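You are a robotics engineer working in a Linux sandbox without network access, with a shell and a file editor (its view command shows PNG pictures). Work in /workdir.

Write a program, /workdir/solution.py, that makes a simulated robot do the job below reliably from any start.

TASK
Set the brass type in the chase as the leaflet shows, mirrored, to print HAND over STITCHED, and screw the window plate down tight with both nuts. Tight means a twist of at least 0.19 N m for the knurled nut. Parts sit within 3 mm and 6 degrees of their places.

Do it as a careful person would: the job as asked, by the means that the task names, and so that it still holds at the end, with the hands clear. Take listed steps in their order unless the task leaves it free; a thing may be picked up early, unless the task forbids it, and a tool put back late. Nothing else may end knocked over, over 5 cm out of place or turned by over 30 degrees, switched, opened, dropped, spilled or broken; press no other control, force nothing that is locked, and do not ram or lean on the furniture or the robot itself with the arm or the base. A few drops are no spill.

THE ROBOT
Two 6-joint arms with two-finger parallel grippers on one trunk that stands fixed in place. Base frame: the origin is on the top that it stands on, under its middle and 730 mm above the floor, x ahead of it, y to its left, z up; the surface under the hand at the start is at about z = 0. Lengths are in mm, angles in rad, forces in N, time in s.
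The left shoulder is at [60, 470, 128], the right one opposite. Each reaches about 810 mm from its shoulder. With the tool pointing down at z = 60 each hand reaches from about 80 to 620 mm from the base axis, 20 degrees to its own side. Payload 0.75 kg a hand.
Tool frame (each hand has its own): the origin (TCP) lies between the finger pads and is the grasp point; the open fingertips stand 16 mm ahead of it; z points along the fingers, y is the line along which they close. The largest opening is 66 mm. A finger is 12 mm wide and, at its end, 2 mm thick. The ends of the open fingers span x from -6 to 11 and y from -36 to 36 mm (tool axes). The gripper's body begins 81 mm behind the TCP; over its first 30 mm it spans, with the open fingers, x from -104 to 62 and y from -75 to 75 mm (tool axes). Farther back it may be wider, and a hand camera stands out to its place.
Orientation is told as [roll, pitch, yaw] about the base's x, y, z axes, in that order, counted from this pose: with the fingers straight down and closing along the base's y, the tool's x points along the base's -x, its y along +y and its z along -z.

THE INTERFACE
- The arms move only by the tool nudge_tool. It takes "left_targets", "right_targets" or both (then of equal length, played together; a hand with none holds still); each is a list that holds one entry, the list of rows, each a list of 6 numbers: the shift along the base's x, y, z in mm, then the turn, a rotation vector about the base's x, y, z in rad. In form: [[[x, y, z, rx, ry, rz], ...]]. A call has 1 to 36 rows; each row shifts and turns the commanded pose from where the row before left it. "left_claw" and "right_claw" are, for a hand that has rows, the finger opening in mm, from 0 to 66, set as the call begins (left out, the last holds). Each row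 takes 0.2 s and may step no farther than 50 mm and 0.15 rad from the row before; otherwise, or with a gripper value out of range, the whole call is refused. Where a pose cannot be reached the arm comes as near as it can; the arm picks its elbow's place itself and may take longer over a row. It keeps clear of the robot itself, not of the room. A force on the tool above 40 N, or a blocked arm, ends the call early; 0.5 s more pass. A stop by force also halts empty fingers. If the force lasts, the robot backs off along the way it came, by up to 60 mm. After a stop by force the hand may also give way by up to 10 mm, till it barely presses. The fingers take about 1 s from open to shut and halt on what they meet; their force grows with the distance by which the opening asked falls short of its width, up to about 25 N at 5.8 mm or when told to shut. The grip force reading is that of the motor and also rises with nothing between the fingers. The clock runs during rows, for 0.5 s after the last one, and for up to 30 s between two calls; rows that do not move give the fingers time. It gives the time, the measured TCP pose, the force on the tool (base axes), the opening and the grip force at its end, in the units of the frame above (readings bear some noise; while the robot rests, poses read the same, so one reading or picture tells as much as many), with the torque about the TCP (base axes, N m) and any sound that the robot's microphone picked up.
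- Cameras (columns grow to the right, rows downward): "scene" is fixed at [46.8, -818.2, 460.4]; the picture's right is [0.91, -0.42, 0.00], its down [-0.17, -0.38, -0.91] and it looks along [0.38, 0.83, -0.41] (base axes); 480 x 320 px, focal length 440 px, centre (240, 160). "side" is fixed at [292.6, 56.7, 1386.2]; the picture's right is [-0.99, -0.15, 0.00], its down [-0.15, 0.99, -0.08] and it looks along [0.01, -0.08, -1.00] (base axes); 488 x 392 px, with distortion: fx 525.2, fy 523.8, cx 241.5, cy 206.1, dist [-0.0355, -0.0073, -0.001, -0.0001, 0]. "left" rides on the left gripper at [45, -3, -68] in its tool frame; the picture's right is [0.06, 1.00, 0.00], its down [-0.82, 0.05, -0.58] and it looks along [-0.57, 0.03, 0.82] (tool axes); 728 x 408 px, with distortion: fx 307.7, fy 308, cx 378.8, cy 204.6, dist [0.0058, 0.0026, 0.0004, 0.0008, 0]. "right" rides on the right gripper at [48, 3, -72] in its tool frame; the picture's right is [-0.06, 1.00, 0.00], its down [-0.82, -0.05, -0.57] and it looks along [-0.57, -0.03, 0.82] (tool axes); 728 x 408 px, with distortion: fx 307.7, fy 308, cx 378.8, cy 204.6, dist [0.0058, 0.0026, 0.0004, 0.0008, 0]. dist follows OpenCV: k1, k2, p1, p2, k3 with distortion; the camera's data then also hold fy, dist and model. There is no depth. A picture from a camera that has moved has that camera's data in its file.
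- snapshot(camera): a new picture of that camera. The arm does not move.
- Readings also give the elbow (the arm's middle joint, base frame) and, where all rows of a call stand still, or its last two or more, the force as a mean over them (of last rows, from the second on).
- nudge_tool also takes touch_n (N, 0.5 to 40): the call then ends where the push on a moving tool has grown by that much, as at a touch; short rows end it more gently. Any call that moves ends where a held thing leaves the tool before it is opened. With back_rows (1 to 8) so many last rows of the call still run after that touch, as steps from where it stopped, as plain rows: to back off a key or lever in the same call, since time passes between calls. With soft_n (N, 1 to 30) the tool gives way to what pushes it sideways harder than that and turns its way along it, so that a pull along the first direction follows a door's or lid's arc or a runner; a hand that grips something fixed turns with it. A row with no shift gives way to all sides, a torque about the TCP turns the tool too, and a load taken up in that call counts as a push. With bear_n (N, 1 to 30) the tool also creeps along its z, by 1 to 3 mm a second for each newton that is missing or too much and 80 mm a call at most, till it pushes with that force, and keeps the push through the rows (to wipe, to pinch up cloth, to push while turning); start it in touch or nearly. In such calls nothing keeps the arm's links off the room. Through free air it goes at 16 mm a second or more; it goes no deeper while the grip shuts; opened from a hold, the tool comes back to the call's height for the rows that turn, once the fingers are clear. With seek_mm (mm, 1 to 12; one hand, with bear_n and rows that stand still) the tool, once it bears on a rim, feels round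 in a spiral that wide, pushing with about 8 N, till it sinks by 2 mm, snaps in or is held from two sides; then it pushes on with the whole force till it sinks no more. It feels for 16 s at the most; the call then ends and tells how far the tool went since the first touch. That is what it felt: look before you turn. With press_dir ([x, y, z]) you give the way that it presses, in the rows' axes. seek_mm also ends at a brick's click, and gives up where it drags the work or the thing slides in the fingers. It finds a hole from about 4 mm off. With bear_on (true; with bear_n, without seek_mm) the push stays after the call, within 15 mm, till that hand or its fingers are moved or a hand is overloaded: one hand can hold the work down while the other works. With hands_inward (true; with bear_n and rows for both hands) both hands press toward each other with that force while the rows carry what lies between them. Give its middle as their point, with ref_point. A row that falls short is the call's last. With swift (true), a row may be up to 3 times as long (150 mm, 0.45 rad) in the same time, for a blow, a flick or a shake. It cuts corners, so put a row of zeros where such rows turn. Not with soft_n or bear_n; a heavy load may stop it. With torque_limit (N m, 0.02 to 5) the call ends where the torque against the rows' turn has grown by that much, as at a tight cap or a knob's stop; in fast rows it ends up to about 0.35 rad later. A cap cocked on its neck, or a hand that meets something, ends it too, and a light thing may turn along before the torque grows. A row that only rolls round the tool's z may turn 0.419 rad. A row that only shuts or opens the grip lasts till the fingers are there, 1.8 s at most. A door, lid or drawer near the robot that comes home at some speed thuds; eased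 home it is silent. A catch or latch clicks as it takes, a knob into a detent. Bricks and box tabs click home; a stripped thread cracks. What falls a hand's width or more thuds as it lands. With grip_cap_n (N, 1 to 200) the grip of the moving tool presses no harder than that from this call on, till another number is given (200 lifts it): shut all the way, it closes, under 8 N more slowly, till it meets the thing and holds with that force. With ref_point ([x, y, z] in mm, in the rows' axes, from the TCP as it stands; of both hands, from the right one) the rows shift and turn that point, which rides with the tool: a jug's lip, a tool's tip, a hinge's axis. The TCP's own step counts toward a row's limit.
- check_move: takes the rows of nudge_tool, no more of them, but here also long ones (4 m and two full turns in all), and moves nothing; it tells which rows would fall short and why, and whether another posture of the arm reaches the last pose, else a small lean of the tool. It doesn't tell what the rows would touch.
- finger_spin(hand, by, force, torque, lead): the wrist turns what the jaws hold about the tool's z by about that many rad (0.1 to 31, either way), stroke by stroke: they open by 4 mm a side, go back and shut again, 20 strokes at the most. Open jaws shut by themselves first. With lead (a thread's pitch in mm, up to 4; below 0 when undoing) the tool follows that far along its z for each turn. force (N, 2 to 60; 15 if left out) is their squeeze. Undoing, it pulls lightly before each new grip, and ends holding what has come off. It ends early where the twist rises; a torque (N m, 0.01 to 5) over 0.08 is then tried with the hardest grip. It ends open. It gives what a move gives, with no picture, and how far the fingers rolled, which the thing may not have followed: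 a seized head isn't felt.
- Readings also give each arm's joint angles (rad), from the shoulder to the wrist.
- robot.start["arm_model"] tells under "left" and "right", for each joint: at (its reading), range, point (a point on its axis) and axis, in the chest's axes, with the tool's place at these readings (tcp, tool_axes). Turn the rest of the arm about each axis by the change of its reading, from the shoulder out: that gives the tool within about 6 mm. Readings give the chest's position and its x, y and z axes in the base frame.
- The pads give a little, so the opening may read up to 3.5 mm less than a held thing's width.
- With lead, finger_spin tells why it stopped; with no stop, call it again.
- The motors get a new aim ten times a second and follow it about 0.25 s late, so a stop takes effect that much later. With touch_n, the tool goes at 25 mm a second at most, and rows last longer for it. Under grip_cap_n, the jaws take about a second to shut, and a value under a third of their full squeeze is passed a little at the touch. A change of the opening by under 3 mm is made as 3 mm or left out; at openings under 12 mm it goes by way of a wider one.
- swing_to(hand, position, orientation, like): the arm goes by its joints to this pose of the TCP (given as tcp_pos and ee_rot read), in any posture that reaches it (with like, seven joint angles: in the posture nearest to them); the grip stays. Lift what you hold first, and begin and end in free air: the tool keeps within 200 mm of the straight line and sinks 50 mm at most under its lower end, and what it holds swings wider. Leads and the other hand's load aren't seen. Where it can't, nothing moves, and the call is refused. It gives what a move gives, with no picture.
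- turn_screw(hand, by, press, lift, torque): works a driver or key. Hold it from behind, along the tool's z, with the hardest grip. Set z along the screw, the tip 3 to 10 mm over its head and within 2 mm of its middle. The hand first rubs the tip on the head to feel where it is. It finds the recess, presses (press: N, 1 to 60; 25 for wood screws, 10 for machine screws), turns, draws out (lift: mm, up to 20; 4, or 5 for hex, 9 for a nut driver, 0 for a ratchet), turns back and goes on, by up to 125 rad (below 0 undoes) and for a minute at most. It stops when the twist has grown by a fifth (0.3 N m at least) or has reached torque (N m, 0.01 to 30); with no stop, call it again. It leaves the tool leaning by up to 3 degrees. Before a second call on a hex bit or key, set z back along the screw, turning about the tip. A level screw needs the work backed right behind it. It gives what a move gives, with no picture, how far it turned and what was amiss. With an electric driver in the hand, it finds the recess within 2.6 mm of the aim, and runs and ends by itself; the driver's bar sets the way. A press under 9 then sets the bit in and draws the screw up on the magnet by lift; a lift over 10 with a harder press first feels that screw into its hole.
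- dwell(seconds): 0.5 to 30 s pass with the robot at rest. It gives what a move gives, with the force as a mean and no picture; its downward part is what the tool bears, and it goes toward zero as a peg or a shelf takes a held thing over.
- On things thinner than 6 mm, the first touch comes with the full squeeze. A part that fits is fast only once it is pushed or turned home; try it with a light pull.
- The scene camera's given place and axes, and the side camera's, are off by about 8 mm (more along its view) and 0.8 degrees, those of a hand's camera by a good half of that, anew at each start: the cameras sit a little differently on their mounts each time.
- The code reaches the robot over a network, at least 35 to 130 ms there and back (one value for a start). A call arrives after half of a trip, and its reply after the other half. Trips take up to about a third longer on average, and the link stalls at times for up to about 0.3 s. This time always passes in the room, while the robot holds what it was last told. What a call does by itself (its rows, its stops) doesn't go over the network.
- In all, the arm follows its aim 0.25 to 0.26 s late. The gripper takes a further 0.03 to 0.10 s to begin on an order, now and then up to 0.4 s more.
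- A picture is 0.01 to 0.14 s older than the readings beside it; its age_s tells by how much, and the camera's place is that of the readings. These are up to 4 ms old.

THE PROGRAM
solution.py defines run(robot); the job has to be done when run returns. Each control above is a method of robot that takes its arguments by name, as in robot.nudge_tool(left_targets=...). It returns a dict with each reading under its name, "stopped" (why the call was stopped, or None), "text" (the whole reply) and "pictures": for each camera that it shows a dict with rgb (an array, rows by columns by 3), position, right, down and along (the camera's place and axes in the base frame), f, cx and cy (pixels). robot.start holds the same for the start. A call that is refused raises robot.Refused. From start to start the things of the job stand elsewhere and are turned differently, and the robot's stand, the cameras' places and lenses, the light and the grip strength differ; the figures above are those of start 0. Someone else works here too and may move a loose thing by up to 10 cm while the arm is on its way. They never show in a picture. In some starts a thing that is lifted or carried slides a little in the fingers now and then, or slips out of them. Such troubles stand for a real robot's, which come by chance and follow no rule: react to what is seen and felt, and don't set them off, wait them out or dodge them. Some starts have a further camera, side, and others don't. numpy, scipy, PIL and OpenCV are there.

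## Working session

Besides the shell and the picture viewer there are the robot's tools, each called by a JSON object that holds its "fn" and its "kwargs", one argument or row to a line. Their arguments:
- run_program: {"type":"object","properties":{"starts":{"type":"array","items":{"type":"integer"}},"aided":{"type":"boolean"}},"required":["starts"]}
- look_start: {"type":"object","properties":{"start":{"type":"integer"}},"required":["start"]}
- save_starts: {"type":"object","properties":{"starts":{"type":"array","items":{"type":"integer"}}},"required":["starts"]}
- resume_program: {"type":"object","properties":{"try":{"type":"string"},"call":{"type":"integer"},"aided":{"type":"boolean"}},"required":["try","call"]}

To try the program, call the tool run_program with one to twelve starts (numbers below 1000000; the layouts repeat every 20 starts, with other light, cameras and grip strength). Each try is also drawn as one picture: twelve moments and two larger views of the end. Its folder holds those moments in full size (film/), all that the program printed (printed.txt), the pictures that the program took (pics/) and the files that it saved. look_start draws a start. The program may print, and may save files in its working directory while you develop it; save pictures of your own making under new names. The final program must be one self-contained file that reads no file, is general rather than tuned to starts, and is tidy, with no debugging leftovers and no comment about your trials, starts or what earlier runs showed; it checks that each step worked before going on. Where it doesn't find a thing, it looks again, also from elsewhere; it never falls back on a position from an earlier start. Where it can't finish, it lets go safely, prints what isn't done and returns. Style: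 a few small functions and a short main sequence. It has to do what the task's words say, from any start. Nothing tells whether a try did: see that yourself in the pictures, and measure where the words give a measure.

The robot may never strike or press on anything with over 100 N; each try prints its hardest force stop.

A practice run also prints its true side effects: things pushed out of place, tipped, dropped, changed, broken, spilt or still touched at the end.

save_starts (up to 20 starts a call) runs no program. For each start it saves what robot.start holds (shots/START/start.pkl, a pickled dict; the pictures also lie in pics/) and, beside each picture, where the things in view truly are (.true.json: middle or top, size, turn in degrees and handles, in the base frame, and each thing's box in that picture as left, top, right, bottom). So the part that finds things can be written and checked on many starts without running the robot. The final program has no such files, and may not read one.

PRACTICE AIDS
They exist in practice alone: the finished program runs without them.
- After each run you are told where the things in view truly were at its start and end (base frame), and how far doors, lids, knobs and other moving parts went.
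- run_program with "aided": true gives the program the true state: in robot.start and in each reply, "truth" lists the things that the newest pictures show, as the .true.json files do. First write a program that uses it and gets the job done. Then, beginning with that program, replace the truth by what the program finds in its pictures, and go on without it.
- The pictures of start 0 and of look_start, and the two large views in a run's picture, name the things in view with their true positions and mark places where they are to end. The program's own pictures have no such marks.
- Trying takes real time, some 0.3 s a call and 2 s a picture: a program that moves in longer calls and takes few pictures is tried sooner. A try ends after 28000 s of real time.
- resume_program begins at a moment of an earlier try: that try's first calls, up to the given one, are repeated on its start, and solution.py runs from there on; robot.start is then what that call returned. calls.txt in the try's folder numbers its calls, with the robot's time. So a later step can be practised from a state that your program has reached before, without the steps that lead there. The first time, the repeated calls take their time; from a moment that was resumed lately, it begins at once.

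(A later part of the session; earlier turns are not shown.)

```bash
cd /workdir && cat src/f_arm.py src/g_bench.py
```

```text
# ---------------------------------------------------------------- the arms

TRAVEL = 110  # the height at which the hands move about
FULL = 200  # the cap that leaves the grip its full force


class Arm:
    """One arm. Its poses are the hand's: level when the fingers point down, x away from the camera, z up."""

    USED = [0, 1, 3, 4, 5, 6]

    def __init__(self, robot, hand):
        self.robot, self.hand, self.side = robot, hand, 1 if hand == "left" else -1
        model = robot.start["arm_model"][hand]
        chest = frame(np.transpose(robot.start["chest axes"]), robot.start["chest position"])
        self.at, self.ranges = np.array(model["at"])[self.USED], np.array(model["range"])[self.USED]
        self.points = apply(chest, model["point"])[self.USED]
        self.axes = unit(np.array(model["axis"])[self.USED] @ chest[:3, :3].T)
        self.home = chest @ frame(rot(rotvec(np.transpose(model["tool_axes"]))), model["tcp"]) @ turn(Y * PI)
        self.read(robot.start)
        self.mount = self.given_mount = inv(self.pose) @ camera_pose(robot.start["pictures"][hand])
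        self.aim, self.plan, self.way, self.held = self.pose, self.joints, np.zeros(6), None

    def read(self, reply):
        self.reply, self.opening = reply, reply[self.hand + "_opening"]
        axes = Rotation.from_euler("xyz", reply[self.hand + "_ee_rot"]).as_matrix()
        self.pose = frame(axes, reply[self.hand + "_tcp_pos"])
        self.joints = self.solve(self.pose, np.array(reply[self.hand + "_joint angles"])[self.USED])

    def forward(self, joints):
        """The hand's pose at these joint angles, and its Jacobian."""
        pose, axes, points = np.eye(4), [], []
        for axis, point, angle in zip(self.axes, self.points, joints - self.at):
            axes.append(pose[:3, :3] @ axis)
            points.append(apply(pose, point))
            spin = rot(axis * angle)
            pose = pose @ frame(spin, point - spin @ point)
        pose = pose @ self.home
        return pose, np.c_[np.cross(axes, pose[:3, 3] - points), axes].T

    def solve(self, pose, near=None):
        """Joint angles for the pose: close to those given, or else with the elbow up and the wrist unwound."""
        if near is None:
            out = pose[:2, 3] + 200 * pose[:2, 2] - self.points[0, :2]
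            bearing, first = (np.arctan2(v[1], v[0]) for v in (out, self.home[:2, 3] - self.points[0, :2]))
            near = np.array([self.at[0] + (bearing - first) * self.axes[0, 2], 0.3, 1.2, 0, 1.6, 0])
            reached, jacobian = self.forward(near)
            near[5] = wrap(heading(pose) - heading(reached)) * np.sign(jacobian[5, 5])
        joints, weights = np.array(near, float), np.array([1, 1, 1, 200, 200, 200])
        for _ in range(30):
            reached, jacobian = self.forward(joints)
            error, jacobian = between(reached, pose) * weights, jacobian * weights[:, None]
            if norm(error) < 0.002:
                break
            step = np.linalg.solve(jacobian.T @ jacobian + 4 * np.eye(6), jacobian.T @ error)
            joints += step * min(1, 0.4 / abs(step).max())
        return joints

    def winding(self, pose=None):
        """The last joint's angle, now or at a pose, counted anticlockwise about the hand's z."""
        return (self.joints if pose is None else self.solve(pose))[5] * np.sign(self.axes[5] @ self.home[:3, 2])

    def strain(self, poses):
        """How awkward each pose is for the arm: 0 if it is easy, without end if it is near a joint's limit."""
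        upper, fore, hand = norm(np.diff([*self.points[[1, 2, 4]], self.home[:3, 3]], axis=0))
        wrist = poses[..., :3, 3] + hand * poses[..., :3, 2] - self.points[1]
        bend = np.arccos(np.clip((norm(wrist) ** 2 - upper ** 2 - fore ** 2) / (2 * upper * fore), -1, 1))
        slope = (np.arcsin(unit(wrist)[..., 2]) - bend / 2)[..., None]
        forearm = np.einsum("...i,...ij", unit(wrist * (1, 1, 0)) * np.cos(slope) + Z * np.sin(slope), poses[..., :3, :3])
        roll, pitch = abs(np.arctan2(forearm[..., 1], forearm[..., 0])), np.arccos(-forearm[..., 2])
        easy = (bend > 0.3) & (bend < 2.7) & (slope[..., 0] + bend > 0.27) & (pitch < 2.1) & (roll < 2.8)
        return np.where(easy, 0.6 * np.maximum(0.75 - bend, 0) + np.maximum(bend - 2.3, 0) + 0.02 * roll ** 2, np.inf)

    def reaches(self, *goals):
        """Whether the hand gets to the last of these poses without meeting the robot, once the other arm is away."""
        if min(norm(apply(goals[-1], [0 * Z, 150 * Z])[:, :2] - post).min() for post in (self.points[1, :2], 0)) > 260:
            return True
        poses = [self.aim, *[self.forward(joints)[0] for joints in self.route(self.joints, goals[0], 45)][3::4], *goals]
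        rows = [between(a, b).tolist() for a, b in zip(poses, poses[1:])]
        text = self.robot.check_move(**{self.hand + "_targets": [rows]})["text"]
        return "other arm" in text or str(len(rows)) not in text.split("(")[0].replace(",", " ").split()

    def lag(self, joints, way):
        """How far friction and weight leave each joint behind its aim when it moves that way."""
        reach = abs(self.forward(joints)[1][2, 1])
        return np.where(way > 0, [4, 0, 3, 3, 4, 4], [-3, -0.095 * reach, -17, -3, -5, -4]) / 1000

    def route(self, joints, goal, pace):
        """Joint angles along a straight line to the goal, the wrist turning the way that it has room for."""
        start, end = self.forward(joints)[0], self.solve(goal)
        count = int(max(norm(goal[:3, 3] - start[:3, 3]) / pace, abs(end - joints)[3:].max() / 0.14)) + 1
        for share in np.arange(1, count + 1) / count:
            blend = joints + share * (end - joints)
            place = start[:3, 3] + share * (goal[:3, 3] - start[:3, 3])
            yield self.solve(frame(self.forward(blend)[0][:3, :3], place), blend)

    def push(self, *goals, pace=10, opening=None):
        """Go on from the last goal, whether or not something has held the hand back."""
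        lag, aims = self.solve(self.aim, self.plan) - self.plan, []
        for goal in goals:
            for joints in list(self.route(self.plan, goal, pace)):
                step = joints - self.plan
                way = np.where(abs(step) > 0.001, np.sign(step), self.way)
                fresh = (way != self.way) | (abs(step) > 0.02)
                lag = np.where(fresh, self.lag(joints, way), lag)
                if not aims and (fresh & (abs(step) < 0.02))[1:3].any():
                    aims.append(self.forward(self.plan + lag)[0])
                aims.append(self.forward(joints + lag)[0])
                self.plan, self.way = joints, way
        self.send(aims, opening)

    def go(self, *goals, pace=45, opening=None):
        """Move through free air from where the hand is."""
        if norm(between(self.aim, self.pose)[3:]) > 0.35:
            self.swing(self.rest(self.joints), self.joints)
        self.plan = self.joints
        self.push(*goals, pace=pace, opening=opening)

    def travel(self, goal, opening=None):
        """Go over the top of everything, and make the aim known again if the arm has fallen short."""
        high = [shift(z=TRAVEL - pose[2, 3]) @ pose for pose in (self.pose, goal) if pose[2, 3] < TRAVEL - 15]
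        self.go(*(high if norm(goal[:2, 3] - self.pose[:2, 3]) > 20 else []), goal, goal, opening=opening)
        if norm(between(self.pose, goal) * [1, 1, 1, 200, 200, 200]) > 20:
            self.swing(goal)

    def settle(self, goal, within=1.0, tries=4):
        for _ in range(tries):
            if norm(between(self.pose, goal) * [1, 1, 0.6, 40, 40, 70]) < within:
                break
            self.go(goal)

    def rest(self, joints, lowering=0.5):
        """The aim that leaves the joints at these angles, with no urge to creep."""
        return self.forward(joints + lowering * self.lag(joints, 1) + (1 - lowering) * self.lag(joints, -1))[0]

    def relax(self, goal=None, lowering=0.5, opening=None):
        """Aim at where the hand is, or at a goal close by, so that it presses on nothing."""
        self.plan, self.way = self.joints if goal is None else self.solve(goal, self.joints), np.zeros(6)
        self.send([self.rest(self.plan, lowering)] * (1 if opening is None else 2), opening)

    def send(self, aims, opening=None, **options):
        rows = []
        for aim in aims:
            step = between(self.aim, aim)
            count = int(max(norm(step[:3]) / 49, norm(step[3:]) / 0.148)) + 1
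            rows += [(step / count).tolist()] * count
            self.aim = aim
        claw = {} if opening is None else {self.hand + "_claw": opening}
        for first in range(0, len(rows), 36):
            self.read(self.robot.nudge_tool(**{self.hand + "_targets": [rows[first:first + 36]]}, **claw, **options))
            if self.reply["stopped"]:
                self.aim = self.pose
                raise Trouble(self.reply["stopped"])

    def grip(self, opening, **options):
        self.send([self.aim] * 2, opening, **options)

    def roll(self, angle, pace=0.41, **options):
        """Turn the last joint alone; why it was stopped, if it was."""
        count = int(abs(angle) / pace) + 1
        rows = [[0, 0, 0, *(self.aim[:3, 2] * angle / count).tolist()]] * count
        self.read(self.robot.nudge_tool(**{self.hand + "_targets": [rows]}, **options))
        self.aim, stopped = self.aim @ turn(Z * angle), self.reply["stopped"]
        if stopped:
            self.aim = self.pose
            self.swing(self.rest(self.joints), self.joints)
        return stopped or ""

    def swing(self, goal, near=None):
        """Go by the joints, which also makes the aim known again."""
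        angles, joints = Rotation.from_matrix(goal[:3, :3]).as_euler("xyz").tolist(), self.solve(goal, near)
        like = np.insert(joints, 2, 0).tolist()
        self.read(self.robot.swing_to(hand=self.hand, position=goal[:3, 3].tolist(), orientation=angles, like=like))
        self.plan, self.way, self.aim = joints, np.zeros(6), goal

    def view(self, picture):
        return View(picture, camera_pose(picture) @ inv(self.given_mount), self.mount)

    def look(self):
        return self.view(self.robot.snapshot(camera=self.hand)["pictures"][self.hand]).hide_fingers(self.opening)

    def park(self):
        self.swing(upright(230, 380 * self.side, 250, 0))

    def calibrate(self):
        """Find where the camera truly sits, from the start's picture and from the parking place."""
        first = find_mount(self.view(self.robot.start["pictures"][self.hand]), self.opening)
        self.park()
        second = find_mount(self.view(self.robot.snapshot(camera=self.hand)["pictures"][self.hand]), self.opening)
        self.mount = max(first, second, key=lambda result: result[1])[0]


# ---------------------------------------------------------------- the bench

MAT = 15.0
SPOTS = grid(np.arange(120, 521, 20), np.arange(-400, 401, 20), [MAT])
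DISC = np.array([point for point in grid(np.arange(-36, 37, 9), np.arange(-36, 37, 9), [0]) if norm(point) < 38])


class Bench:
    """The two arms, and what is known of the things before them."""

    def __init__(self, robot):
        self.arms = [Arm(robot, hand) for hand in HANDS]
        self.arm, self.chase, self.count, self.surveys = None, None, 0, 0
        self.things, self.failed, self.on_stud = [], [], False
        self.free, self.green = np.zeros(len(SPOTS), bool), np.zeros(len(SPOTS), bool)

    def use(self, arm):
        if self.arm not in (None, arm):
            self.arm.travel(shift(z=max(0, 160 - self.arm.pose[2, 3])) @ self.arm.pose)
            self.arm.park()
        self.arm = arm

    def viewpoints(self):
        """Arms and poses from which the whole table shows; they differ from one survey to the next."""
        back, aside, height = [(0, 0, 220), (40, 40, 170), (15, -25, 190)][self.surveys % 3]
        self.surveys += 1
        rows = [(130, 0.3), (170 + back, 0), (255 + back, 0), (340 + back, 0), (400, -0.15)]
        return [(arm, shift(x, arm.side * y, height) @ turn(Y * pitch)) for arm in self.arms
                for y, order in ((320 + aside, 1), (135 + aside, -1)) for x, pitch in rows[::order]]

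    def pictures(self, viewpoints):
        for arm, pose in viewpoints:
            self.use(arm)
            arm.travel(pose, None if arm.held else 66)
            yield arm.look()

    def survey(self):
        """Look at everything afresh."""
        views = list(self.pictures(self.viewpoints()))
        chase, share = find_flat(views, CHASES[self.count])
        if share < 0.55:
            raise Trouble("the chase was not found")
        self.chase, self.things = chase, []
        for view in views:
            self.note_room(view)
        for view in views:
            self.note_things(view)
        if self.count <= len(TYPE):
            plate, share = find_flat(views, SHAPES[PLATE])
            self.things += [Thing(PLATE, plate, share)] * bool(share > 0.5)

    def note_room(self, view):
        """Note where the mat is, and where it is bare."""
        seen = view.mat(SPOTS[:, None] + DISC)
        near = norm(SPOTS - view.eye) < 2 * (view.eye[2] - MAT)
        covered, bare = (seen < 0).sum(1) > 1, (seen > 0).mean(1) > 0.8
        self.free = np.where(near & (covered | bare), ~covered, self.free)
        self.green |= near & (view.mat(SPOTS) > 0) & ((seen > 0).mean(1) > 0.3)

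    def behind_mat(self, point):
        """Whether the point lies beyond the mat's far edge, where the leaflet stands."""
        edge = SPOTS[self.green & (abs(SPOTS[:, 1] - np.clip(point[1], -150, 150)) < 50), 0]
        return point[0] > edge.max(initial=0) + 45 + 0.2 * max(0, abs(point[1]) - 150)

    def note_things(self, view, around=None):
        """Add the loose things in the picture to those known. Around the given point they replace the old ones."""
        chase, margin = self.chase, 45
        if view.shows(view.project(apply(chase, grid([-100, -50, 0, 50, 100], [-30, 30], [0])))).any():
            pose, share, count = locate(view, CHASES[self.count], chase, 33)
            if share > 0.55 and count > 100:
                chase, margin = pose, 0

        def loose(point):
            mounted = [seat[:3, 3] for name, seat in zip(PARTS[:self.count], SEATS) if name != PLATE]
            return not self.behind_mat(point) and all(norm((apply(inv(chase), point) - place)[:2]) > 10 + margin
                                                      for place in mounted)

        def wanted(point):
            return loose(point) and (around is None or norm(point[:2] - around[:2]) < 120)

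        blocks = find_blocks(view, wanted) if self.count < len(TYPE) else []
        seen = [thing for thing in blocks + find_nuts(view, wanted) if loose(middle_of(thing))]
        seen = seen if around is None else list(map(above_table, seen))
        unmatched = [thing for thing in self.things if thing.name != PLATE]
        for thing in sorted(seen, key=lambda new: min([apart(new, old) for old in unmatched], default=0)):
            old = min(unmatched, key=lambda old: apart(thing, old), default=None)
            if old is not None and apart(thing, old) < 45:
                unmatched = [other for other in unmatched if other is not old]
                if around is None and worth(old) > worth(thing):
                    continue
                self.forget(old)
            self.things.append(thing)
        if around is not None:
            self.forget(*[old for old in unmatched if self.in_plain_sight(old, view)
                          and norm(middle_of(old)[:2] - around[:2]) < 100])
            self.chase = chase if norm(chase[:2, 3] - self.chase[:2, 3]) > 20 else self.chase
        return seen

    @staticmethod
    def in_plain_sight(thing, view):
        return view.shows(view.project(middle_of(thing) + DISC * 0.7)).all()

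    def forget(self, *things):
        self.things = [thing for thing in self.things if not any(thing is other for other in things)]

    def views_near(self, point):
        """Pictures from all viewpoints, beginning with those nearest to the point."""
        return self.pictures(sorted(self.viewpoints(), key=lambda viewpoint: (
            viewpoint[0].side * point[1] < 0, norm(viewpoint[1][:2, 3] - point[:2]))))

    def find_chase(self):
        holder = self.arm
        for view in self.views_near(self.chase[:3, 3]):
            pose, share = find_flat([view], CHASES[self.count])
            if share > 0.6 and view.shows(view.project(apply(pose, grid([-110, 0, 110], [-30, 30], [0])))).mean() > 0.6:
                self.chase = pose
                break
        self.use(holder)

    def search_for(self, names, near):
        """Look around, beginning where the thing was last known, till one with any of these names shows."""
        if PLATE in names:
            return self.survey()
        for view in self.views_near(near):
            self.note_room(view)
            self.note_things(view)
            if any(thing.name in names and thing.quality > 0.77 for thing in self.things):
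                return

    def under(self, thing):
        """The chase as a body in a picture, if the thing is at the seat that comes next."""
        near = norm(thing.pose[:2, 3] - (self.chase @ SEATS[self.count])[:2, 3]) < 12
        return [(CHASES[self.count], self.chase)] * int(near)

    def obstacles(self, thing):
        """Boxes that the hand keeps clear of when it goes for the thing: the pose and half the size of each."""
        posts = [(0, 0, 43, 38), (0, 0, 22, 110)]  # the robot's mast and the bases of its arms: place, radius, height
        posts += [(*arm.points[1, :2], *size) for arm in self.arms for size in ((100, 13), (62, 160))]
        boxes = [(upright(x, y, 0, k * PI / 4), (r, 0.41 * r, height)) for x, y, r, height in posts for k in range(4)]
        boxes += [(self.chase @ shift(z=-8), (118, 38, 8))]
        boxes += [(self.chase @ seat @ shift(z=12), (7.5, 7, 12)) for seat in SEATS[:min(self.count, len(TYPE))]]
        boxes += [(self.chase @ shift(x, 0, 6), (3, 3, 7)) for x in (-STUD, STUD)]
        for other in self.things:
            if other.name == PLATE != thing.name or norm(middle_of(other)[:2] - middle_of(thing)[:2]) > 10:
                size = {NUT: (13, 13, 4.5), PLATE: (113, 29, 2)}.get(other.name, (7.2, 9, 12))
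                boxes.append((frame(other.pose[:3, :3], middle_of(other)), size))
        return boxes


def above_table(thing):
    """The thing drawn nearer along the line of sight, if it seems to lie deeper than the table's top."""
    ray = thing.view.eye - middle_of(thing)
    return thing._replace(pose=shift(*ray / ray[2] * max(0, -3 - corners(thing)[:, 2].min())) @ thing.pose)


def apart(a, b):
    """How unlikely it is that two sightings are of the same thing."""
    return norm(middle_of(a)[:2] - middle_of(b)[:2]) + 29 * (a.name != b.name)


def worth(thing):
    """How far a sighting is to be trusted."""
    return thing.quality - (norm(middle_of(thing) - thing.view.eye) / 2000 if thing.view else 0.3)
```

```bash
cd /workdir && cat src/h_plan.py src/i_move.py
```

```text
# ---------------------------------------------------------------- choosing a grip

# hold: the hand's pose in the thing's frame; lean: about the closing axis when it lets go; None if that rights it.
Grip = namedtuple("Grip", "cost arm thing hold opening lean direct")
LEANS = np.radians([0, 10, -10, 20, -20, 32, -32])
PAD = shift(3.5, 0, 11)
HOVER, DETOUR = 65, 3.0
HOUSING = np.array([[x, y, z] for z, reach in ((81, 104), (104, 125), (170, 125)) for x, y in [
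    (reach, 0), (reach - 8, 30), (reach - 8, -30), (50, 65), (50, -65), (0, 75), (0, -75), (-45, 55), (-45, -55),
    (-62, 0)]] + [[-58, 20, 58], [-58, -20, 58]])


def finger_points(opening, heights=(0, 7, 14, 24)):
    return np.array([[x, side * (opening / 2 + y), h - 16] for h in heights for side in (-1, 1)
                     for x in (-8.9 - 0.18 * h, -3.8, 1.3 + 0.37 * h) for y in (0, 2 + 0.45 * h)])


def crowding(hands, opening, boxes, floor):
    """How close the open hand comes to the boxes at each pose: 0 with room to spare, high if it would touch."""
    local = np.vstack([finger_points(opening), HOUSING])
    margin = np.where(local[:, 2] > 40, 7, 0)
    points = local @ hands[:, :3, :3].transpose(0, 2, 1) + hands[:, None, :3, 3]
    gaps = np.where(margin, points[..., 2] - floor - MAT, 99)
    for pose, size in boxes:
        near = norm(hands[:, :2, 3] - pose[:2, 3]) < 220 + size[0]
        gaps[near] = np.minimum(gaps[near], norm(np.maximum(abs(apply(inv(pose), points[near])) - size, 0)))
    return np.interp((gaps - margin).min(1), [-7, 0, 2.5, 8], [12, 6, 0.6, 0])


def effort(arm, hands):
    return np.maximum(arm.strain(hands), arm.strain(hands @ shift(z=HOVER)))


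def twins(thing):
    """The thing in each pose in which it looks the same."""
    if thing.name != NUT:
        turns = [turn(Z * half) for half in (0, PI)[:1 + (thing.name in HALF_WAY_ROUND)]]
    elif stands(thing):
        turns = [turn(Z * angle) for angle in np.arange(6) * PI / 6]
    else:
        level = np.arctan2(thing.pose[2, 1], thing.pose[2, 0])
        turns = [turn(Z * (level + angle)) @ turn(Y * half) for angle in (0, -0.45, 0.45) for half in (0, PI)]
    return [thing._replace(pose=thing.pose @ step) for step in turns]


def holds(thing):
    """The ways in which the fingers can take the thing: hold, width and lean."""
    pose, floor, round_ = thing.pose, corners(thing)[:, 2].min(), thing.name == NUT
    widths = {NUT: (None, 26, 9), PLATE: (None, 57.6, None)}.get(thing.name, (14.5, 14, 23))
    for axis, width in enumerate(widths):
        if width is None or abs(pose[2, axis]) > 0.45:
            continue
        for closing in (pose[:3, axis], -pose[:3, axis]):
            up = pose[:3, 2] if stands(thing) else unit(Z - closing * closing[2])
            for lean in LEANS:
                axes = np.c_[np.cross(closing, up), closing, up] @ rot(Y * lean)
                if round_ or thing.name == PLATE:
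                    pad = apply(pose, Z * (2.5 - 0.7 * round_)) - 2 * axes[:, 0] * round_ if stands(thing) else pose[:3, 3]
                elif stands(thing):
                    aside = -2.8 - 8 * max(0, axes[:, 2] @ pose[:3, 0]) if axis == 1 else 0
                    pad = apply(pose, (aside, 0, body_top(thing.name) - 4.6))
                else:
                    pad = apply(pose, Z * (12.5 if axis < 2 else 11))
                hand = frame(axes, pad) @ PAD
                clear = floor + 2 - 0.7 * round_ - apply(hand, finger_points(width, [0]))[:, 2].min()
                yield inv(pose) @ shift(z=max(0, clear) * (thing.name != PLATE)) @ hand, width, lean


def fit_to_set(name, hold, slack=0):
    """Whether a thing so held can go straight to its place, without the fingers meeting the type."""
    limit = {NUT: 0.12, PLATE: 0.45}.get(name, 0.65)
    if abs(hold[1, 1]) < 0.95 or hold[2, 2] < np.cos(limit):
        return False
    if name in (NUT, PLATE):
        return abs(hold[0, 3]) < (5 if name == NUT else 25)
    fingers = apply(hold, finger_points(0, np.arange(0, 20, 1.5)))
    beside = fingers[fingers[:, 2] < body_top(name) + 0.5]
    return len(beside) > 36 and beside[:, 0].max() < 6.5 + slack and beside[:, 2].min() > 5.5


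def righting(name, hold):
    """The lean that brings a thing so held nearest to upright, or a block from its head to its side; the tilt left."""
    tilt = np.arctan2(hold[2, 0], hold[2, 2])
    lean = np.clip(-tilt, -0.66, 0.58)
    return lean, tilt + lean - PI / 2 * (tilt > 2.45 and name != NUT)


def grips(bench, thing, seat):
    """All grips on the thing, with what each costs apart from reaching it."""
    for twin in twins(thing):
        for hold, width, lean in holds(twin):
            left = righting(thing.name, hold)[1]
            tips = 1.0 if thing.name == NUT else 0.55 if twin.pose[2, 2] > -0.7 else 0.8
            rights = abs(hold[2, 1]) < 0.3 and -0.01 < left < tips
            for arm in bench.arms:
                at_seat = effort(arm, bench.chase @ seat @ hold) if fit_to_set(thing.name, hold) else np.inf
                direct = at_seat < np.inf if stands(thing) else rights
                onward = DETOUR if not direct else at_seat + 0.2 * (hold[0, 0] < 0) if stands(thing) else 2 * left
                cost = onward + abs(lean) + abs((twin.pose @ hold)[2, 1]) + 0.05 * (arm is not bench.arm)
                yield Grip(cost, arm, twin, hold, min(width + 14, 66), None if rights else lean, direct)


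def mat_crowding(grip):
    """How close a finger comes to the mat's edge, if the thing lies on the table beside it."""
    view, floor = grip.thing.view, corners(grip.thing)[:, 2].min()
    if view is None or grip.thing.name == PLATE or floor > 12:
        return 0
    ring = view.mat(np.c_[circle(24) + middle_of(grip.thing)[:2], np.full(20, floor + MAT)])
    if (ring > 0).sum() > (0.55 if floor > 7 else 0.8) * (ring != 0).sum():
        return 0
    fingers = apply(grip.thing.pose @ grip.hold, finger_points(grip.opening, np.arange(0, 25, 3)))
    for gap, cost in ((0, 6), (1.5, 3), (3, 1.5), (4.5, 0.5)):
        low = fingers[fingers[:, 2] < floor + MAT + gap] * (1, 1, 0) + Z * (floor + MAT)
        if len(low) and (view.mat(low[:, None] + np.pad(circle(gap, corners=8), ((0, 0), (0, 1)))) > 0).any():
            return cost
    return 0


def resting_place(bench, grip, seat):
    """The best place on the mat for a thing held by this grip: cost, the hand's pose there and the thing at rest."""
    lean, left = righting(grip.thing.name, grip.hold) if grip.lean is None else (grip.lean, 0)
    held = grip.thing._replace(pose=turn(Y * lean) @ inv(grip.hold), view=None)
    hand = shift(*-middle_of(held)[:2], -corners(held)[:, 2].min()) @ turn(Y * lean)
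    rested = held._replace(pose=turn(-Y * left) @ held.pose)
    rested = rested._replace(pose=shift(*-middle_of(rested)[:2], -corners(rested)[:, 2].min()) @ rested.pose)
    places = np.array([upright(*spot, yaw) for spot in SPOTS[bench.free] for yaw in np.arange(12) * PI / 6]).reshape(-1, 4, 4)
    cost = effort(grip.arm, places @ hand) + norm(places[:, :3, 3] - (bench.chase @ seat)[:3, 3]) / 1000
    best = np.argsort(cost)[:min(500, np.isfinite(cost).sum())]
    if not len(best):
        return np.inf, None, None
    places, cost, boxes = places[best], cost[best], bench.obstacles(grip.thing)
    onward = np.full(len(places), DETOUR)
    for then in grips(bench, rested, seat):
        if then.direct:
            hands = places @ then.thing.pose @ then.hold
            price = then.cost + effort(then.arm, hands)
            better = price < onward
            price[better] += crowding(hands[better], then.opening, boxes, MAT)
            onward = np.minimum(onward, price)
    cost += onward + crowding(places @ hand, grip.opening, boxes, MAT)
    return cost.min(), places[cost.argmin()] @ hand, rested._replace(pose=places[cost.argmin()] @ rested.pose)


def reachable(grip):
    hand = grip.thing.pose @ grip.hold
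    return grip.arm.reaches(hand @ shift(z=HOVER), hand @ shift(z=-4))


def poised(bench, grip):
    """Whether the hand in use is turned about as it is for this grip."""
    return grip.arm is bench.arm and norm(between(grip.arm.pose, grip.thing.pose @ grip.hold)[3:]) < 0.45


def choose_grip(bench, thing, seat, inertia=0.0):
    """The best grip on the thing: one that takes it to its seat or rights it, or else leads to such a one."""
    boxes, floor, options = bench.obstacles(thing), corners(thing)[:, 2].min(), {}
    for grip in grips(bench, thing, seat):
        hand = grip.thing.pose @ grip.hold
        cost = grip.cost + effort(grip.arm, hand) + inertia * (not poised(bench, grip))
        if cost < np.inf:
            cost += 2 * sum(norm(between(hand, tried) * [1, 1, 1, 100, 100, 100]) < 30 for tried in bench.failed)
            for narrow in (0, 5)[:2 - (thing.name == PLATE)]:
                grip = grip._replace(opening=grip.opening - narrow)
                room = crowding(hand[None], grip.opening, boxes, floor)[0] + mat_crowding(grip)
                options.setdefault((grip.arm, *hand.round(2).flat), []).append(grip._replace(cost=cost + room + narrow / 25))
    options = sorted((min(same, key=lambda grip: grip.cost) for same in options.values()), key=lambda grip: grip.cost)
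    best = np.inf, None
    for count, grip in enumerate(filter(reachable, options)):
        if grip.cost + 0.5 * (not grip.direct) >= best[0] or count == 16:
            break
        onward = 0 if grip.direct else min(resting_place(bench, grip, seat)[0], 99)
        best = min(best, (grip.cost + onward, grip), key=lambda pair: pair[0])
    return best[1]


# ---------------------------------------------------------------- taking and putting down

def refit(view, thing, reach, others=(), least=0.5):
    """The thing as it shows in a new picture, if it is within reach of where it was."""
    shape, free = SHAPES[thing.name], 0.001 if thing.name == NUT else 0.1
    if thing.name == PLATE:
        pose, share, count = locate(view, shape, thing.pose, reach, others)
    else:
        guess = search(view, shape, thing.pose, (reach, reach, min(reach / 2, 9)), 1.5, others=others)[0]
        pose, share, count = fit(view, shape, guess, [8, 8, 8, .04, .04, free], others, axes=guess[:3, :3])
    return Thing(thing.name, pose, share, view) if share >= least - 0.1 * (thing.name == NUT) and count >= 30 else None


def sight(bench, hint, grip):
    """Look at a known thing from just above; what really lies there, if anything."""
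    bench.use(grip.arm)
    grip.arm.travel(grip.thing.pose @ grip.hold @ shift(-8, 0, HOVER), max(grip.opening, 50))
    view, place = grip.arm.look(), middle_of(hint)
    bench.note_room(view)
    seen = [thing for thing in bench.note_things(view, place) if norm(middle_of(thing)[:2] - place[:2]) < 60]
    bench.forget(hint)
    like = [thing for thing in seen if could_be(thing, hint.name) or hint.name == UNREAD != NUT != thing.name]
    if hint.name == PLATE or bench.under(hint) and all(apart(thing, hint) > 12 for thing in like):
        faint = refit(view, hint, 36 if hint.name == PLATE else 9, bench.under(hint))
    elif all(norm(middle_of(thing)[:2] - place[:2]) > 30 for thing in seen) and (hint.name == NUT or not stands(hint)):
        faint = refit(view, hint, 24, least=0.6)
    else:
        faint = None
    if faint:
        like = [above_table(faint)]
        bench.things += like
    bench.failed += [grip.thing.pose @ grip.hold] * (not like)
    return min(like, key=lambda thing: apart(thing, hint), default=None)


def could_be(thing, name):
    """Whether it is the part of that name, or a block whose face does not show."""
    return thing.name == name or name in [*TYPE, UNREAD] and thing.name in (BLANK, UNREAD) and (
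        thing.name == UNREAD or not stands(thing))


def close_in(bench, thing, name, seat):
    """Look at a known thing from where it is best taken; the grip for it, if it could be the named part."""
    for looks in range(6):
        grip = choose_grip(bench, thing, seat, 0.3 * looks ** 2)
        if grip and looks and poised(bench, grip):
            return grip
        if not grip and looks < 2:  # it may prove to be within reach when seen from nearby
            nearer = shift(*30 * unit(np.r_[(350, 0) - middle_of(thing)[:2], 0]))
            grip = choose_grip(bench, thing._replace(pose=nearer @ thing.pose, view=None), seat)
        thing = sight(bench, thing, grip) if grip else bench.forget(thing)
        if not (thing and could_be(thing, name)):
            return None


def find(bench, name, seat):
    """Bring a hand over a thing that could be the named part, searching if none is known; the grip for it."""
    searches, last = 0, bench.chase[:3, 3]
    for _ in range(20):
        hint = max((thing for thing in bench.things if could_be(thing, name)), default=None, key=lambda thing: (
            worth(thing) + 0.1 * stands(thing) + 0.2 * (thing.name == name)
            - norm(middle_of(thing) - (bench.chase @ seat)[:3, 3]) / 2000))
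        if hint:
            last, grip = middle_of(hint), close_in(bench, hint, name, seat)
            if grip:
                return grip
        elif searches < 3:
            searches += 1
            bench.search_for([name, UNREAD][:1 + (name in TYPE)], last)
    raise Unfinished(f"the {title(name)} was not found within reach")


def pick(bench, grip):
    """Close in on the thing by sight, take it and lift it."""
    arm, thing = grip.arm, grip.thing
    bench.failed.append(thing.pose @ grip.hold)
    up, reach = 18 if corners(thing)[:, 2].min() > 8 else 25, 9
    for _ in range(6):
        goal = thing.pose @ grip.hold @ shift(z=up)
        arm.go(goal, pace=20 if reach > 5 else 9, opening=grip.opening)
        arm.settle(goal, 2 if up else 1.2, 2)
        thing = refit(arm.look(), thing, reach, bench.under(thing))
        if not thing:
            raise Trouble(f"the {title(grip.thing.name)} is not where it was")
        off = abs((inv(thing.pose @ grip.hold) @ arm.pose)[:3, 3])
        if (off < (1.4, 2.5, 1.8)).all():
            break
        up, reach = 0 if off[1] < 3 and off[0] < 5 else min(up, 14), 4.5
    if (off > (3.5, 4, 3.5)).any():
        raise Trouble(f"the hand does not get to the {title(thing.name)}")
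    arm.relax(opening=0)
    if arm.opening < 6:
        raise Trouble("the fingers shut on nothing")
    bench.forget(*[other for other in bench.things if other.view is grip.thing.view
                   and norm(middle_of(other) - middle_of(grip.thing)) < 5])
    centring = shift(y=-(inv(thing.pose @ grip.hold) @ arm.pose)[1, 3])
    arm.held = grip._replace(thing=thing, hold=inv(thing.pose) @ arm.pose @ centring)
    arm.go(shift(z=15) @ arm.pose, shift(z=HOVER) @ arm.pose, pace=20)
    bench.note_room(watch_held(arm))
    bench.failed.pop()


def watch_held(arm, others=()):
    """A new picture, with the hold brought up to date from it, and the held thing masked."""
    view, thing = arm.look(), arm.held.thing
    if arm.opening < 6:
        raise Trouble(f"the {title(thing.name)} is not in the fingers")
    shape, known, axes = HELD[thing.name], view.hand @ inv(arm.held.hold), view.hand[:3, :3]
    turns = {NUT: (.008, .002, .0002), PLATE: (.016, .012, .004)}.get(thing.name, (.004, .012, .004))
    spread = np.array([.5, .2, .5, *turns])
    pose, share, count = fit(view, shape, known, spread, others, (3, 2, 2), axes)
    pad, best = view.hand @ inv(PAD), 1.3 * share * count
    for lean in (0, 0.2, -0.2, 0.45, -0.45)[:1 if thing.name in (BLANK, NUT) else 5]:
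        if share > 0.65:
            break
        guess = search(view, shape, pad @ turn(Y * lean) @ inv(pad) @ known, (6, 6, 6), 1.5, others=others)[0]
        result = fit(view, shape, guess, 5 * spread, others, (4, 3, 2, 2), axes)
        aside = abs(between(known, result[0])[:3] @ axes[:, 1])
        if result[1] > 0.5 and result[1] * result[2] > best and aside < 2.5:
            (pose, share, count), best = result, result[1] * result[2]
    arm.held = arm.held._replace(thing=thing._replace(pose=pose, quality=share), hold=inv(pose) @ view.hand)
    if thing.name != PLATE:
        view.hide(view.silhouette(arm.held.thing))
    return view


def lower(arm, goal):
    """Go down to about the goal in short steps, till the held thing rests on something."""
    arm.go(goal @ shift(z=14), shift(z=14) @ goal, pace=20)
    for z in range(9, -20, -5):
        before = arm.pose[2, 3]
        arm.push(shift(z=z) @ goal, pace=3)
        if before - arm.pose[2, 3] < 2 and arm.pose[2, 3] - goal[2, 3] - z > 4:
            break


def let_go(arm, opening):
    arm.relax(lowering=0.8)
    arm.grip(opening)
    arm.held = None
    arm.go(arm.pose @ shift(z=18), arm.pose @ shift(z=HOVER - 10), pace=14)


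def put_aside(bench, seat):
    """Put the held thing on a bare part of the mat, upright if it can be, for a better grip."""
    arm = bench.arm
    for _ in range(5):
        _, hand, rested = resting_place(bench, arm.held, seat)
        if hand is None:
            raise Unfinished("there is no room on the mat")
        if norm(between(arm.pose, hand @ shift(z=HOVER)) * [1, 1, 1, 100, 100, 100]) < 35:
            break
        arm.travel(hand @ shift(z=HOVER))
        bench.note_room(watch_held(arm))
    opening = arm.held.opening
    lower(arm, hand)
    let_go(arm, opening)
    bench.things.append(rested._replace(quality=1))


def regain(bench):
    """After trouble: lift the hand clear, make its aim known again, and note where a lost thing should be."""
    arm = bench.arm
    below = arm.pose[:3, 3] * (1, 1, 0) + Z * MAT
    if arm.held and arm.opening < 6:
        bench.things.append(Thing(arm.held.thing.name, upright(*below, heading(arm.held.thing.pose))))
        arm.held = None
    opening = None if arm.held else min(max(arm.opening + 10, 23), 66)
    arm.send([arm.aim] * 4 + [shift(z=max(20, TRAVEL - arm.pose[2, 3])) @ arm.aim], opening, grip_cap_n=FULL)
    arm.swing(arm.rest(arm.joints), arm.joints)
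    if arm.joints[4] < 0.1:  # the wrist has flipped over
        arm.park()
```

```bash
cd /workdir && cat src/j_set.py src/k_clamp.py src/w_main.py log.py
```

```text
# ---------------------------------------------------------------- setting the parts

def watch_chase(bench, reach, others=()):
    """Bring the chase's pose and the hold up to date from one picture."""
    arm, shape = bench.arm, CHASES[bench.count]
    view = watch_held(arm, [(shape, bench.chase)] * (reach < 12)) if arm.held else arm.look()
    others = [(HELD[arm.held.thing.name], arm.held.thing.pose)] if arm.held else others
    for wider in (reach, max(reach, 12), 33)[:1 + 2 * (reach < 33)]:
        pose, share, count = locate(view, shape, bench.chase, wider, others)
        if share > 0.5 and count > 60:
            bench.chase = pose
            return view
    raise ChaseLost("the chase is not where it was")


def offset(bench, seat, pose):
    """How far a pose is from the seat: along and about the seat's axes."""
    return between(np.eye(4), inv(bench.chase @ seat) @ pose)


def over(bench, seat, x, y, z, tilt=0.0, dip=0.0, yaw=0.0):
    """The hand's pose with the held part this far from its seat, its far edge tilted down and its left end dipped."""
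    return bench.chase @ seat @ upright(x, y, z, yaw) @ turn([-tilt, -dip, 0]) @ bench.arm.held.hold


def approach(bench, seat, place):
    bench.arm.travel(over(bench, seat, *place))
    watch_chase(bench, 33)


def hover(bench, seat, place, within):
    """Bring the held part to a place just over its seat, by sight."""
    arm, blocked = bench.arm, 0
    for reach in (8, 2, 2, 2, 2):
        arm.go(over(bench, seat, *place), pace=12)
        arm.settle(over(bench, seat, *place), min(within), 2)
        blocked += offset(bench, seat, arm.pose @ inv(arm.held.hold))[2] > place[2] + 7
        if blocked == 2:
            raise Trouble("something lies in the way")
        watch_chase(bench, reach)
        if (abs(offset(bench, seat, arm.held.thing.pose)[:3] - place[:3]) < within).all():
            break


def set_block(bench, seat):
    """Lower the block with one edge of its foot first, sweep it into the corner of the slot, then stand it straight."""
    arm, name = bench.arm, PARTS[bench.count]
    approach(bench, seat, (-7, -3, 46, 0.12))
    for firm in (0, 1.5, 3):
        hover(bench, seat, (-5.5, -3, 10.5, 0.12), (2.5, 2, 4.5))
        if not fit_to_set(name, arm.held.hold, 2.5):
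            break
        arm.go(over(bench, seat, -5, -3, 3, 0.12), pace=4)
        steps = [(2 + firm, -3, 2.5, 0.12), (1 + firm, -3, 0, 0.12), (1 + firm, 3 + firm, -1, 0.12), (1 + firm, 0.5, -1.5)]
        for farther in (3, 4.5, 0):
            for step in steps:
                arm.push(over(bench, seat, *step), pace=3)
            watch_chase(bench, 2)
            off = offset(bench, seat, arm.held.thing.pose)
            if off[0] > -1.3 or off[2] > 2.6:
                break
            steps = [(farther + firm, 0, -0.5)]
        if (abs(off) < (2.5, 1.5, 2.6, .06, .1, .08)).all():
            let_go(arm, 23)
            return True
        arm.go(shift(z=12) @ arm.pose, pace=6)
    return False


def set_plate(bench, seat):
    """Hook the far window over its row, then rock the plate level so that the near row and the studs pass too."""
    arm, slant = bench.arm, (0.17, 0.015)
    approach(bench, seat, (0, 0, 45))
    for firm in (3, 5, 4):
        hover(bench, seat, (-2.5, 2.5, 24, *slant), (1.5, 1.5, 4))
        arm.go(over(bench, seat, -2.5, 2.5, 17.5, *slant), pace=4)
        steps = [(-2.5, 2.5, 13.5, *slant), (-2.5, -1 - firm, 11.5, *slant), (1 + firm, -firm, 10.5, *slant), (0, firm, 9.5, 0.17),
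                 (0, firm, 8.5, 0.06), (0, -firm, 7.5, 0.06), (0, -firm, 6), (0, firm, 4), (0, 0, -1)]
        for _ in range(3):
            arm.push(*[over(bench, seat, *step) for step in steps], pace=3)
            watch_chase(bench, 2)
            x, y, z = offset(bench, seat, arm.held.thing.pose)[:3]
            if z < 5:
                let_go(arm, 66)
                return True
            steps = [(firm * np.cos(a), firm * np.sin(a), z - 4, 0, 0, 0.012 * np.sin(2.5 * a)) for a in np.arange(13)]
            steps.append((0, 0, z - 7))
        arm.go(shift(z=12) @ arm.pose, pace=6)
    return False


WOUND, UNWOUND, ON_TIP = -2.9, 2.95, 6.3  # the last joint at the ends of a stroke; a loose nut's height over its seat
WIDE = 37  # the opening round a nut


def across(bench, seat):
    """The nut's seat, turned so that a hand over it looks across the chase with most of a stroke before it."""
    seats = [seat @ turn(Z * side * PI / 2) for side in (-1, 1)]
    return max(seats, key=lambda seat: wrap(bench.arm.winding(bench.chase @ seat) + 0.25))


def start_nut(bench, seat):
    """Press the nut lightly on its stud, and slide it about till the stud's tip takes it."""
    arm, aim = bench.arm, np.zeros(2)
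    seat = across(bench, seat) @ turn(-Z * heading(arm.held.hold))
    approach(bench, seat, (0, 0, 45))
    hover(bench, seat, (0, 0, 11.5), (1.2, 1.2, 2.5))
    arm.go(over(bench, seat, 0, 0, 8), pace=2)
    for _ in range(6):
        arm.push(over(bench, seat, *aim, 5), pace=1.5)
        watch_chase(bench, 2)
        off = offset(bench, seat, arm.held.thing.pose)
        if norm(off[:2]) < 0.9 and off[2] < ON_TIP + 1.2:
            arm.relax()
            arm.grip(WIDE)
            arm.held = None
            return True
        aim = 0.6 * aim - off[:2] - 0.5 * unit(off[:2])
    arm.go(shift(z=12) @ arm.pose, pace=6)
    return False


def surround_nut(bench, seat, height, aside=0.0):
    """Bring the open fingers round the nut on its stud, clear of the plate; the nut's height over its seat."""
    arm = bench.arm
    roll_open(arm, arm.winding(bench.chase @ seat))
    for _ in range(10):
        view = watch_chase(bench, 8, [(MOUNTED[NUT], bench.chase @ seat @ shift(z=height))])
        pose, share, _ = fit(view, MOUNTED[NUT], bench.chase @ seat @ shift(z=height), [1, 1, 2, .02, .02, .0002],
                             [(CHASES[bench.count], bench.chase)], (8, 4, 2, 2))
        height = offset(bench, seat, pose)[2] if share > 0.6 else height
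        hand = bench.chase @ seat @ shift(aside, 0, 14.9 + 0.35 * height)
        off = abs(between(np.eye(4), inv(hand) @ arm.pose))
        if (off < (2.2, 2.5, 1.3 + 0.2 * height, .035, .035, .2)).all():
            arm.relax(hand)
            return height
        if off[1] > 4.5 and off[2] > 4 + height or off[1] > 9:
            arm.go(arm.pose @ shift(z=max(0, 20 - off[2])), hand @ shift(z=20), pace=12)
        else:
            arm.go(hand, pace=8)
            arm.settle(hand, 1.3)
    raise Trouble("the fingers do not get round the nut")


def roll_open(arm, angle):
    if arm.roll(angle - arm.winding(), torque_limit=0.12):
        raise Trouble("the open fingers have met something")


def grip_nut(bench, seat, force):
    bench.arm.grip(0, grip_cap_n=force)
    if bench.arm.opening < 15:
        bench.on_stud = False
        bench.things.append(Thing(NUT, bench.chase @ seat))
        raise Trouble("the nut is not on its stud")


def screw_down(bench, seat):
    """Run the nut down with a light grip, stroke by stroke, and tighten it with the hardest."""
    arm, seat, height = bench.arm, across(bench, seat), ON_TIP
    if norm(offset(bench, seat, arm.pose)[:3]) > 35:
        arm.travel(bench.chase @ seat @ shift(z=HOVER), WIDE)
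        watch_chase(bench, 33)
    for _ in range(20):
        high = height > 2.2
        height = surround_nut(bench, seat, height, 0 if high else 1.5)
        if high and height > 2:
            roll_open(arm, UNWOUND)
            grip_nut(bench, seat, 8)
            arm.roll(WOUND - UNWOUND, torque_limit=0.1)
            tight, height = False, height - 0.9
        else:
            grip_nut(bench, seat, FULL)
            tight = tighten(arm)
        arm.grip(WIDE, grip_cap_n=FULL)
        if tight:
            arm.go(arm.pose @ shift(z=18), arm.pose @ shift(z=HOVER), pace=14)
            return True
    return False


def tighten(arm):
    """One stroke in short steps; whether the twist has risen well over that of a tight nut and stayed there."""
    twists = []
    while arm.winding() > WOUND + 0.3 and arm.opening > 21 and sum(twist > 0.25 for twist in twists) < 4:
        arm.roll(-0.3 if twists and twists[-1] < 0.1 else -0.06)
        twists.append(arm.reply[arm.hand + "_moment"][2])
    arm.relax()
    return sum(twist > 0.25 for twist in twists) >= 4


# ---------------------------------------------------------------- the job

def title(name):
    return {BLANK: "blank", "*": "lozenge", UNREAD: "block", NUT: NUT, PLATE: PLATE}.get(name, name + " block")


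def seated(bench, thing):
    """Whether the thing is the next part and sits in its place, or is a nut on its stud."""
    name, seat = PARTS[bench.count], SEATS[bench.count]
    limits = (4, 4, 10, .2, .2, 4) if name == NUT else (3, 2.5, 3, .09, .09, .09)
    return thing.name == name and any((abs(offset(bench, seat, twin.pose)) < limits).all() for twin in twins(thing))


def in_place(bench):
    """Whether the part just let go of shows in its seat. If not, it is noted as a loose thing there."""
    view = watch_chase(bench, 8)
    thing = Thing(PARTS[bench.count], bench.chase @ SEATS[bench.count], 2)
    pose, share, _ = fit(view, SHAPES[thing.name], thing.pose, [2, 2, 2, .02, .02, .04], bench.under(thing))
    if share > 0.55 and seated(bench, thing._replace(pose=pose)):
        return True
    bench.things.append(thing)
    return False


def ready(bench):
    """Whether the hand holds the next part so that it can put it in."""
    name, seat, held = PARTS[bench.count], SEATS[bench.count], bench.arm.held
    return (held.direct and held.thing.name == name and fit_to_set(name, held.hold, 2.5)
            and effort(bench.arm, over(bench, seat, 0, 0, 0)) < np.inf)


def attempt(bench):
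    """Fetch the next part and put it in, or else put it on the mat for a better grip; whether it is mounted."""
    name, seat = PARTS[bench.count], SEATS[bench.count]
    if not (bench.arm.held or bench.on_stud):
        grip = find(bench, name, seat)
        if not seated(bench, grip.thing):
            pick(bench, grip)
        else:
            bench.forget(*[thing for thing in bench.things if apart(thing, grip.thing) < 5])
            if name != NUT:
                return True
            bench.on_stud = True
    if bench.arm.held:
        if not (ready(bench) and {PLATE: set_plate, NUT: start_nut}.get(name, set_block)(bench, seat)):
            put_aside(bench, seat)
            return False
        bench.on_stud = name == NUT
    return screw_down(bench, seat) if bench.on_stud else in_place(bench)


def mount(bench):
    """Mount the next part, beginning again after trouble."""
    trouble, bench.failed, bench.on_stud = None, [], False
    for _ in range(14):
        try:
            if trouble:
                regain(bench)
            if isinstance(trouble, ChaseLost):
                bench.find_chase()
            trouble = None
            if attempt(bench):
                bench.count += 1
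                return
        except (Trouble, bench.arm.robot.Refused) as error:
            trouble = error
    raise Unfinished(f"the {title(PARTS[bench.count])} could not be put in")


def prepare(bench):
    """Calibrate the cameras and find the things."""
    for _ in range(3):
        try:
            for arm in bench.arms:
                arm.calibrate()
            return bench.survey()
        except (Trouble, bench.arms[0].robot.Refused):
            bench.use(None)
    raise Unfinished("the chase was not found")


def retire(bench):
    """Put down whatever is held, and take the hands clear."""
    for _ in range(3):
        try:
            if bench.arm:
                regain(bench)
                if bench.arm.held:
                    put_aside(bench, SEATS[bench.count])
            return bench.use(None)
        except (Trouble, Unfinished, bench.arm.robot.Refused):
            pass


def run(robot):
    bench = Bench(robot)
    try:
        prepare(bench)
        while bench.count < len(PARTS):
            mount(bench)
        print("The type is set and both nuts are tight.")
    except Unfinished as reason:
        print(f"Not done: {reason}. Still to mount: {', '.join(title(name) for name in PARTS[bench.count:])}.")
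    finally:
        retire(bench)


import pickle as _pk, time as _time, sys as _sys, traceback as _tb
np.set_printoptions(precision=1, suppress=True, linewidth=190)
READS,  LOG, _S = [], [], dict(t=0, calls=0)
import builtins as _bi
_F = []
def print(*a, **k):
    if not _F: _F.append(open("trace.txt", "w"))
    _bi.print(*a, file=_F[0], flush=True)
    if str(a[0]).startswith(("END", "Not done", "The type", "RESULT")): _bi.print(*a)
def d6(a, b):
    m = inv(a) @ b
    return np.r_[m[:3, 3], np.degrees(rotvec(m))]
def _p(t): return "%s%s %s %.2f" % (t.name, "" if stands(t) else "~%.1f" % t.pose[2, 2], np.r_[middle_of(t), np.degrees(heading(t.pose))].round().astype(int), t.quality)
def _logged_look(self):
    reply = self.robot.snapshot(camera=self.hand)
    pic, t = reply["pictures"][self.hand], reply.get("truth") or []
    t = t["things"] if isinstance(t, dict) else t
    if _S["bench"].count >= 16 and _S.get("truth"):
        for x in t:
            if "plate" in x["name"] or "nut" in x["name"]: print("        TRUE", *[v for k, v in x.items() if k != "box"])
    v = self.view(pic).hide_fingers(self.opening)
    f = _sys._getframe(1)
    while f.f_code.co_name in ("watch_held", "watch_chase", "w", "hover"): f = f.f_back
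    LOG.append(dict(pic={**pic, "rgb": None}, snap=len(LOG) + _S.get("cal", 0), hand=v.hand, mount=self.mount, op=self.opening, h=self.hand, tag=f.f_code.co_name, t=self.reply["time"],
                    chase=_S["bench"].chase, count=_S["bench"].count, truth=t, held=self.held and (self.held.thing.name, self.held.hold)))
    v.n = len(LOG) - 1
    return v
Arm.look = _logged_look
_read = Arm.read
def _logged_read(self, reply):
    _S["t"] = reply["time"]; _S["calls"] += 1; _read(self, reply)
    if _time.time() - _T0 > globals().get("CAP", 2900) and not _S.get("cut"): _S["cut"] = 1; raise Unfinished("DEV TIME CAP")
    if hasattr(self, "aim"): READS.append((reply["time"], self.hand, self.joints, self.solve(self.aim, self.joints), reply[self.hand + "_wrist_force"], reply[self.hand + "_moment"], self.forward(self.joints)[1], self.opening, _sys._getframe(2).f_code.co_name))
Arm.read = _logged_read
_binit = Bench.__init__
def _init(self, robot):
    _S["bench"] = self; _binit(self, robot)
Bench.__init__ = _init
def _wrap(name, before=None, after=None, space=None):
    space = space or globals()
    f = space[name] if isinstance(space, dict) else getattr(space, name)
    def w(*a, **k):
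        if before: print(before(*a, **k))
        r = f(*a, **k)
        if after:
            t = after(r, *a, **k)
            if t: print(t)
        return r
    if isinstance(space, dict): space[name] = w
    else: setattr(space, name, w)
def _state(b):
    return dict(chase=b.chase, count=b.count, things=[t._replace(view=None)[:3] for t in b.things], free=b.free, green=b.green, mounts=[a.mount for a in b.arms], t=_S["t"], n=len(LOG))
STATES = []
def _mount(b):
    name = PARTS[b.count]; _S["seat"] = SEATS[b.count]; STATES.append(_state(b))
    return "== %s %d  t=%.0f view %d real %.0f cpu %.0f" % (name, b.count, _S["t"], len(LOG), _time.time() - _T0, _time.process_time())
_wrap("mount", _mount)
_wrap("survey", None, lambda r, b: "survey chase %s free %d\n  " % (None if b.chase is None else d6(np.eye(4), b.chase), b.free.sum()) + "\n  ".join(map(_p, b.things)), Bench)
_wrap("search_for", lambda b, n, near: "  SEARCH %s near %s view %d" % (n, near, len(LOG)), None, Bench)
_wrap("sight", None, lambda r, b, h, g: "  sight v%d %s -> %s" % (len(LOG) - 1, _p(h), r and _p(r)))
_wrap("choose_grip", None, lambda r, b, t, *a: None if r else "  NO GRIP " + _p(t))
_wrap("pick", lambda b, g: "  pick %s cost %.2f direct %d lean %s op %.0f x %s z %s" % (g.arm.hand, g.cost, g.direct, g.lean and round(g.lean, 2), g.opening, *((g.thing.pose @ g.hold)[:3, [0, 2]].T * 10)),
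      lambda r, b, g: "   held v%d op %.1f off %s" % (len(LOG) - 1, g.arm.opening, d6(g.hold, g.arm.held.hold)))
_wrap("put_aside", None, lambda r, b, s: "  ASIDE v%d %s" % (len(LOG) - 1, _p(b.things[-1])))
_fit = fit
def fit(*a, **k):
    r = _fit(*a, **k); _S["fitpose"] = r[0]; _S["q"] = _S.get("q", [])[-3:] + [r[1:]]; return r
_wrap("watch_chase", None, lambda r, b, reach, o=(): "    v%d %s q %.2f %.2f/%d C %s F %s" % (len(LOG) - 1, b.arm.held and d6(b.chase @ _S["seat"], b.arm.held.thing.pose), b.arm.held.thing.quality if b.arm.held else 0, *_S["q"][-1], d6(np.eye(4), b.chase)[[0, 1, 2, 5]], np.array(b.arm.reply[b.arm.hand + "_wrist_force"]).round().astype(int)))
_wrap("in_place", None, lambda r, b: "   IN PLACE %s %s q %.2f/%d" % (r, d6(b.chase @ _S["seat"], _S["fitpose"]), *_S["q"][-1]))
def _roll(r, a, angle, *k, **kk):
    f = _sys._getframe(2).f_code.co_name; _S.setdefault("tw", [])
    if f == "tighten": _S["tw"].append("%.2f:%.2f" % (a.winding(), a.reply[a.hand + "_moment"][2]))
    if r: return "     ROLL STOP %s %.2f j6 %.2f op %.1f %s" % (f, angle, a.joints[5], a.opening, r[:70])
    if f == "screw_down": return "     stroke op %.1f" % a.opening
_wrap("roll", None, _roll, Arm)
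def _tight(r, a):
    t, _S["tw"] = _S["tw"], []
    if r: _S.setdefault("nutarm", []).append(a)
    return "     TIGHTEN %s op %.1f %s" % (r, a.opening, " ".join(t))
_wrap("tighten", None, _tight)
_wrap("surround_nut", None, lambda r, b, s, h, a=0: "   NUT v%d h %.1f -> %.1f fit %s q %.2f/%d hand %s" % (len(LOG) - 1, h, r, d6(b.chase @ s, _S["fitpose"]), *_S["q"][-1], d6(b.chase @ s, b.arm.pose)))
_wrap("regain", lambda b: "   TROUBLE %s" % (_sys._getframe(2).f_locals.get("trouble") or _sys._getframe(3).f_locals.get("trouble")))
_wrap("calibrate", None, lambda r, a: _S.update(cal=_S.get("cal", 0) + 1), Arm)
_wrap("find_chase", lambda b: "  FIND CHASE", None, Bench)
_T0 = _time.time()
_run = run
def run(robot):
    try: globals().get("main", _run)(robot)
    except Exception: print("END", _tb.format_exc())
    finally:
        import resource
        print("END t=%.0f calls %d views %d real %.0f cpu %.0f mem %.0f" % (_S["t"], _S["calls"], len(LOG), _time.time() - _T0, _time.process_time(), resource.getrusage(0).ru_maxrss / 1e3))
        _pk.dump(LOG, open("log.pkl", "wb")); _pk.dump(READS, open("reads.pkl", "wb")); _pk.dump(STATES + [_state(_S["bench"])], open("states.pkl", "wb"))
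```

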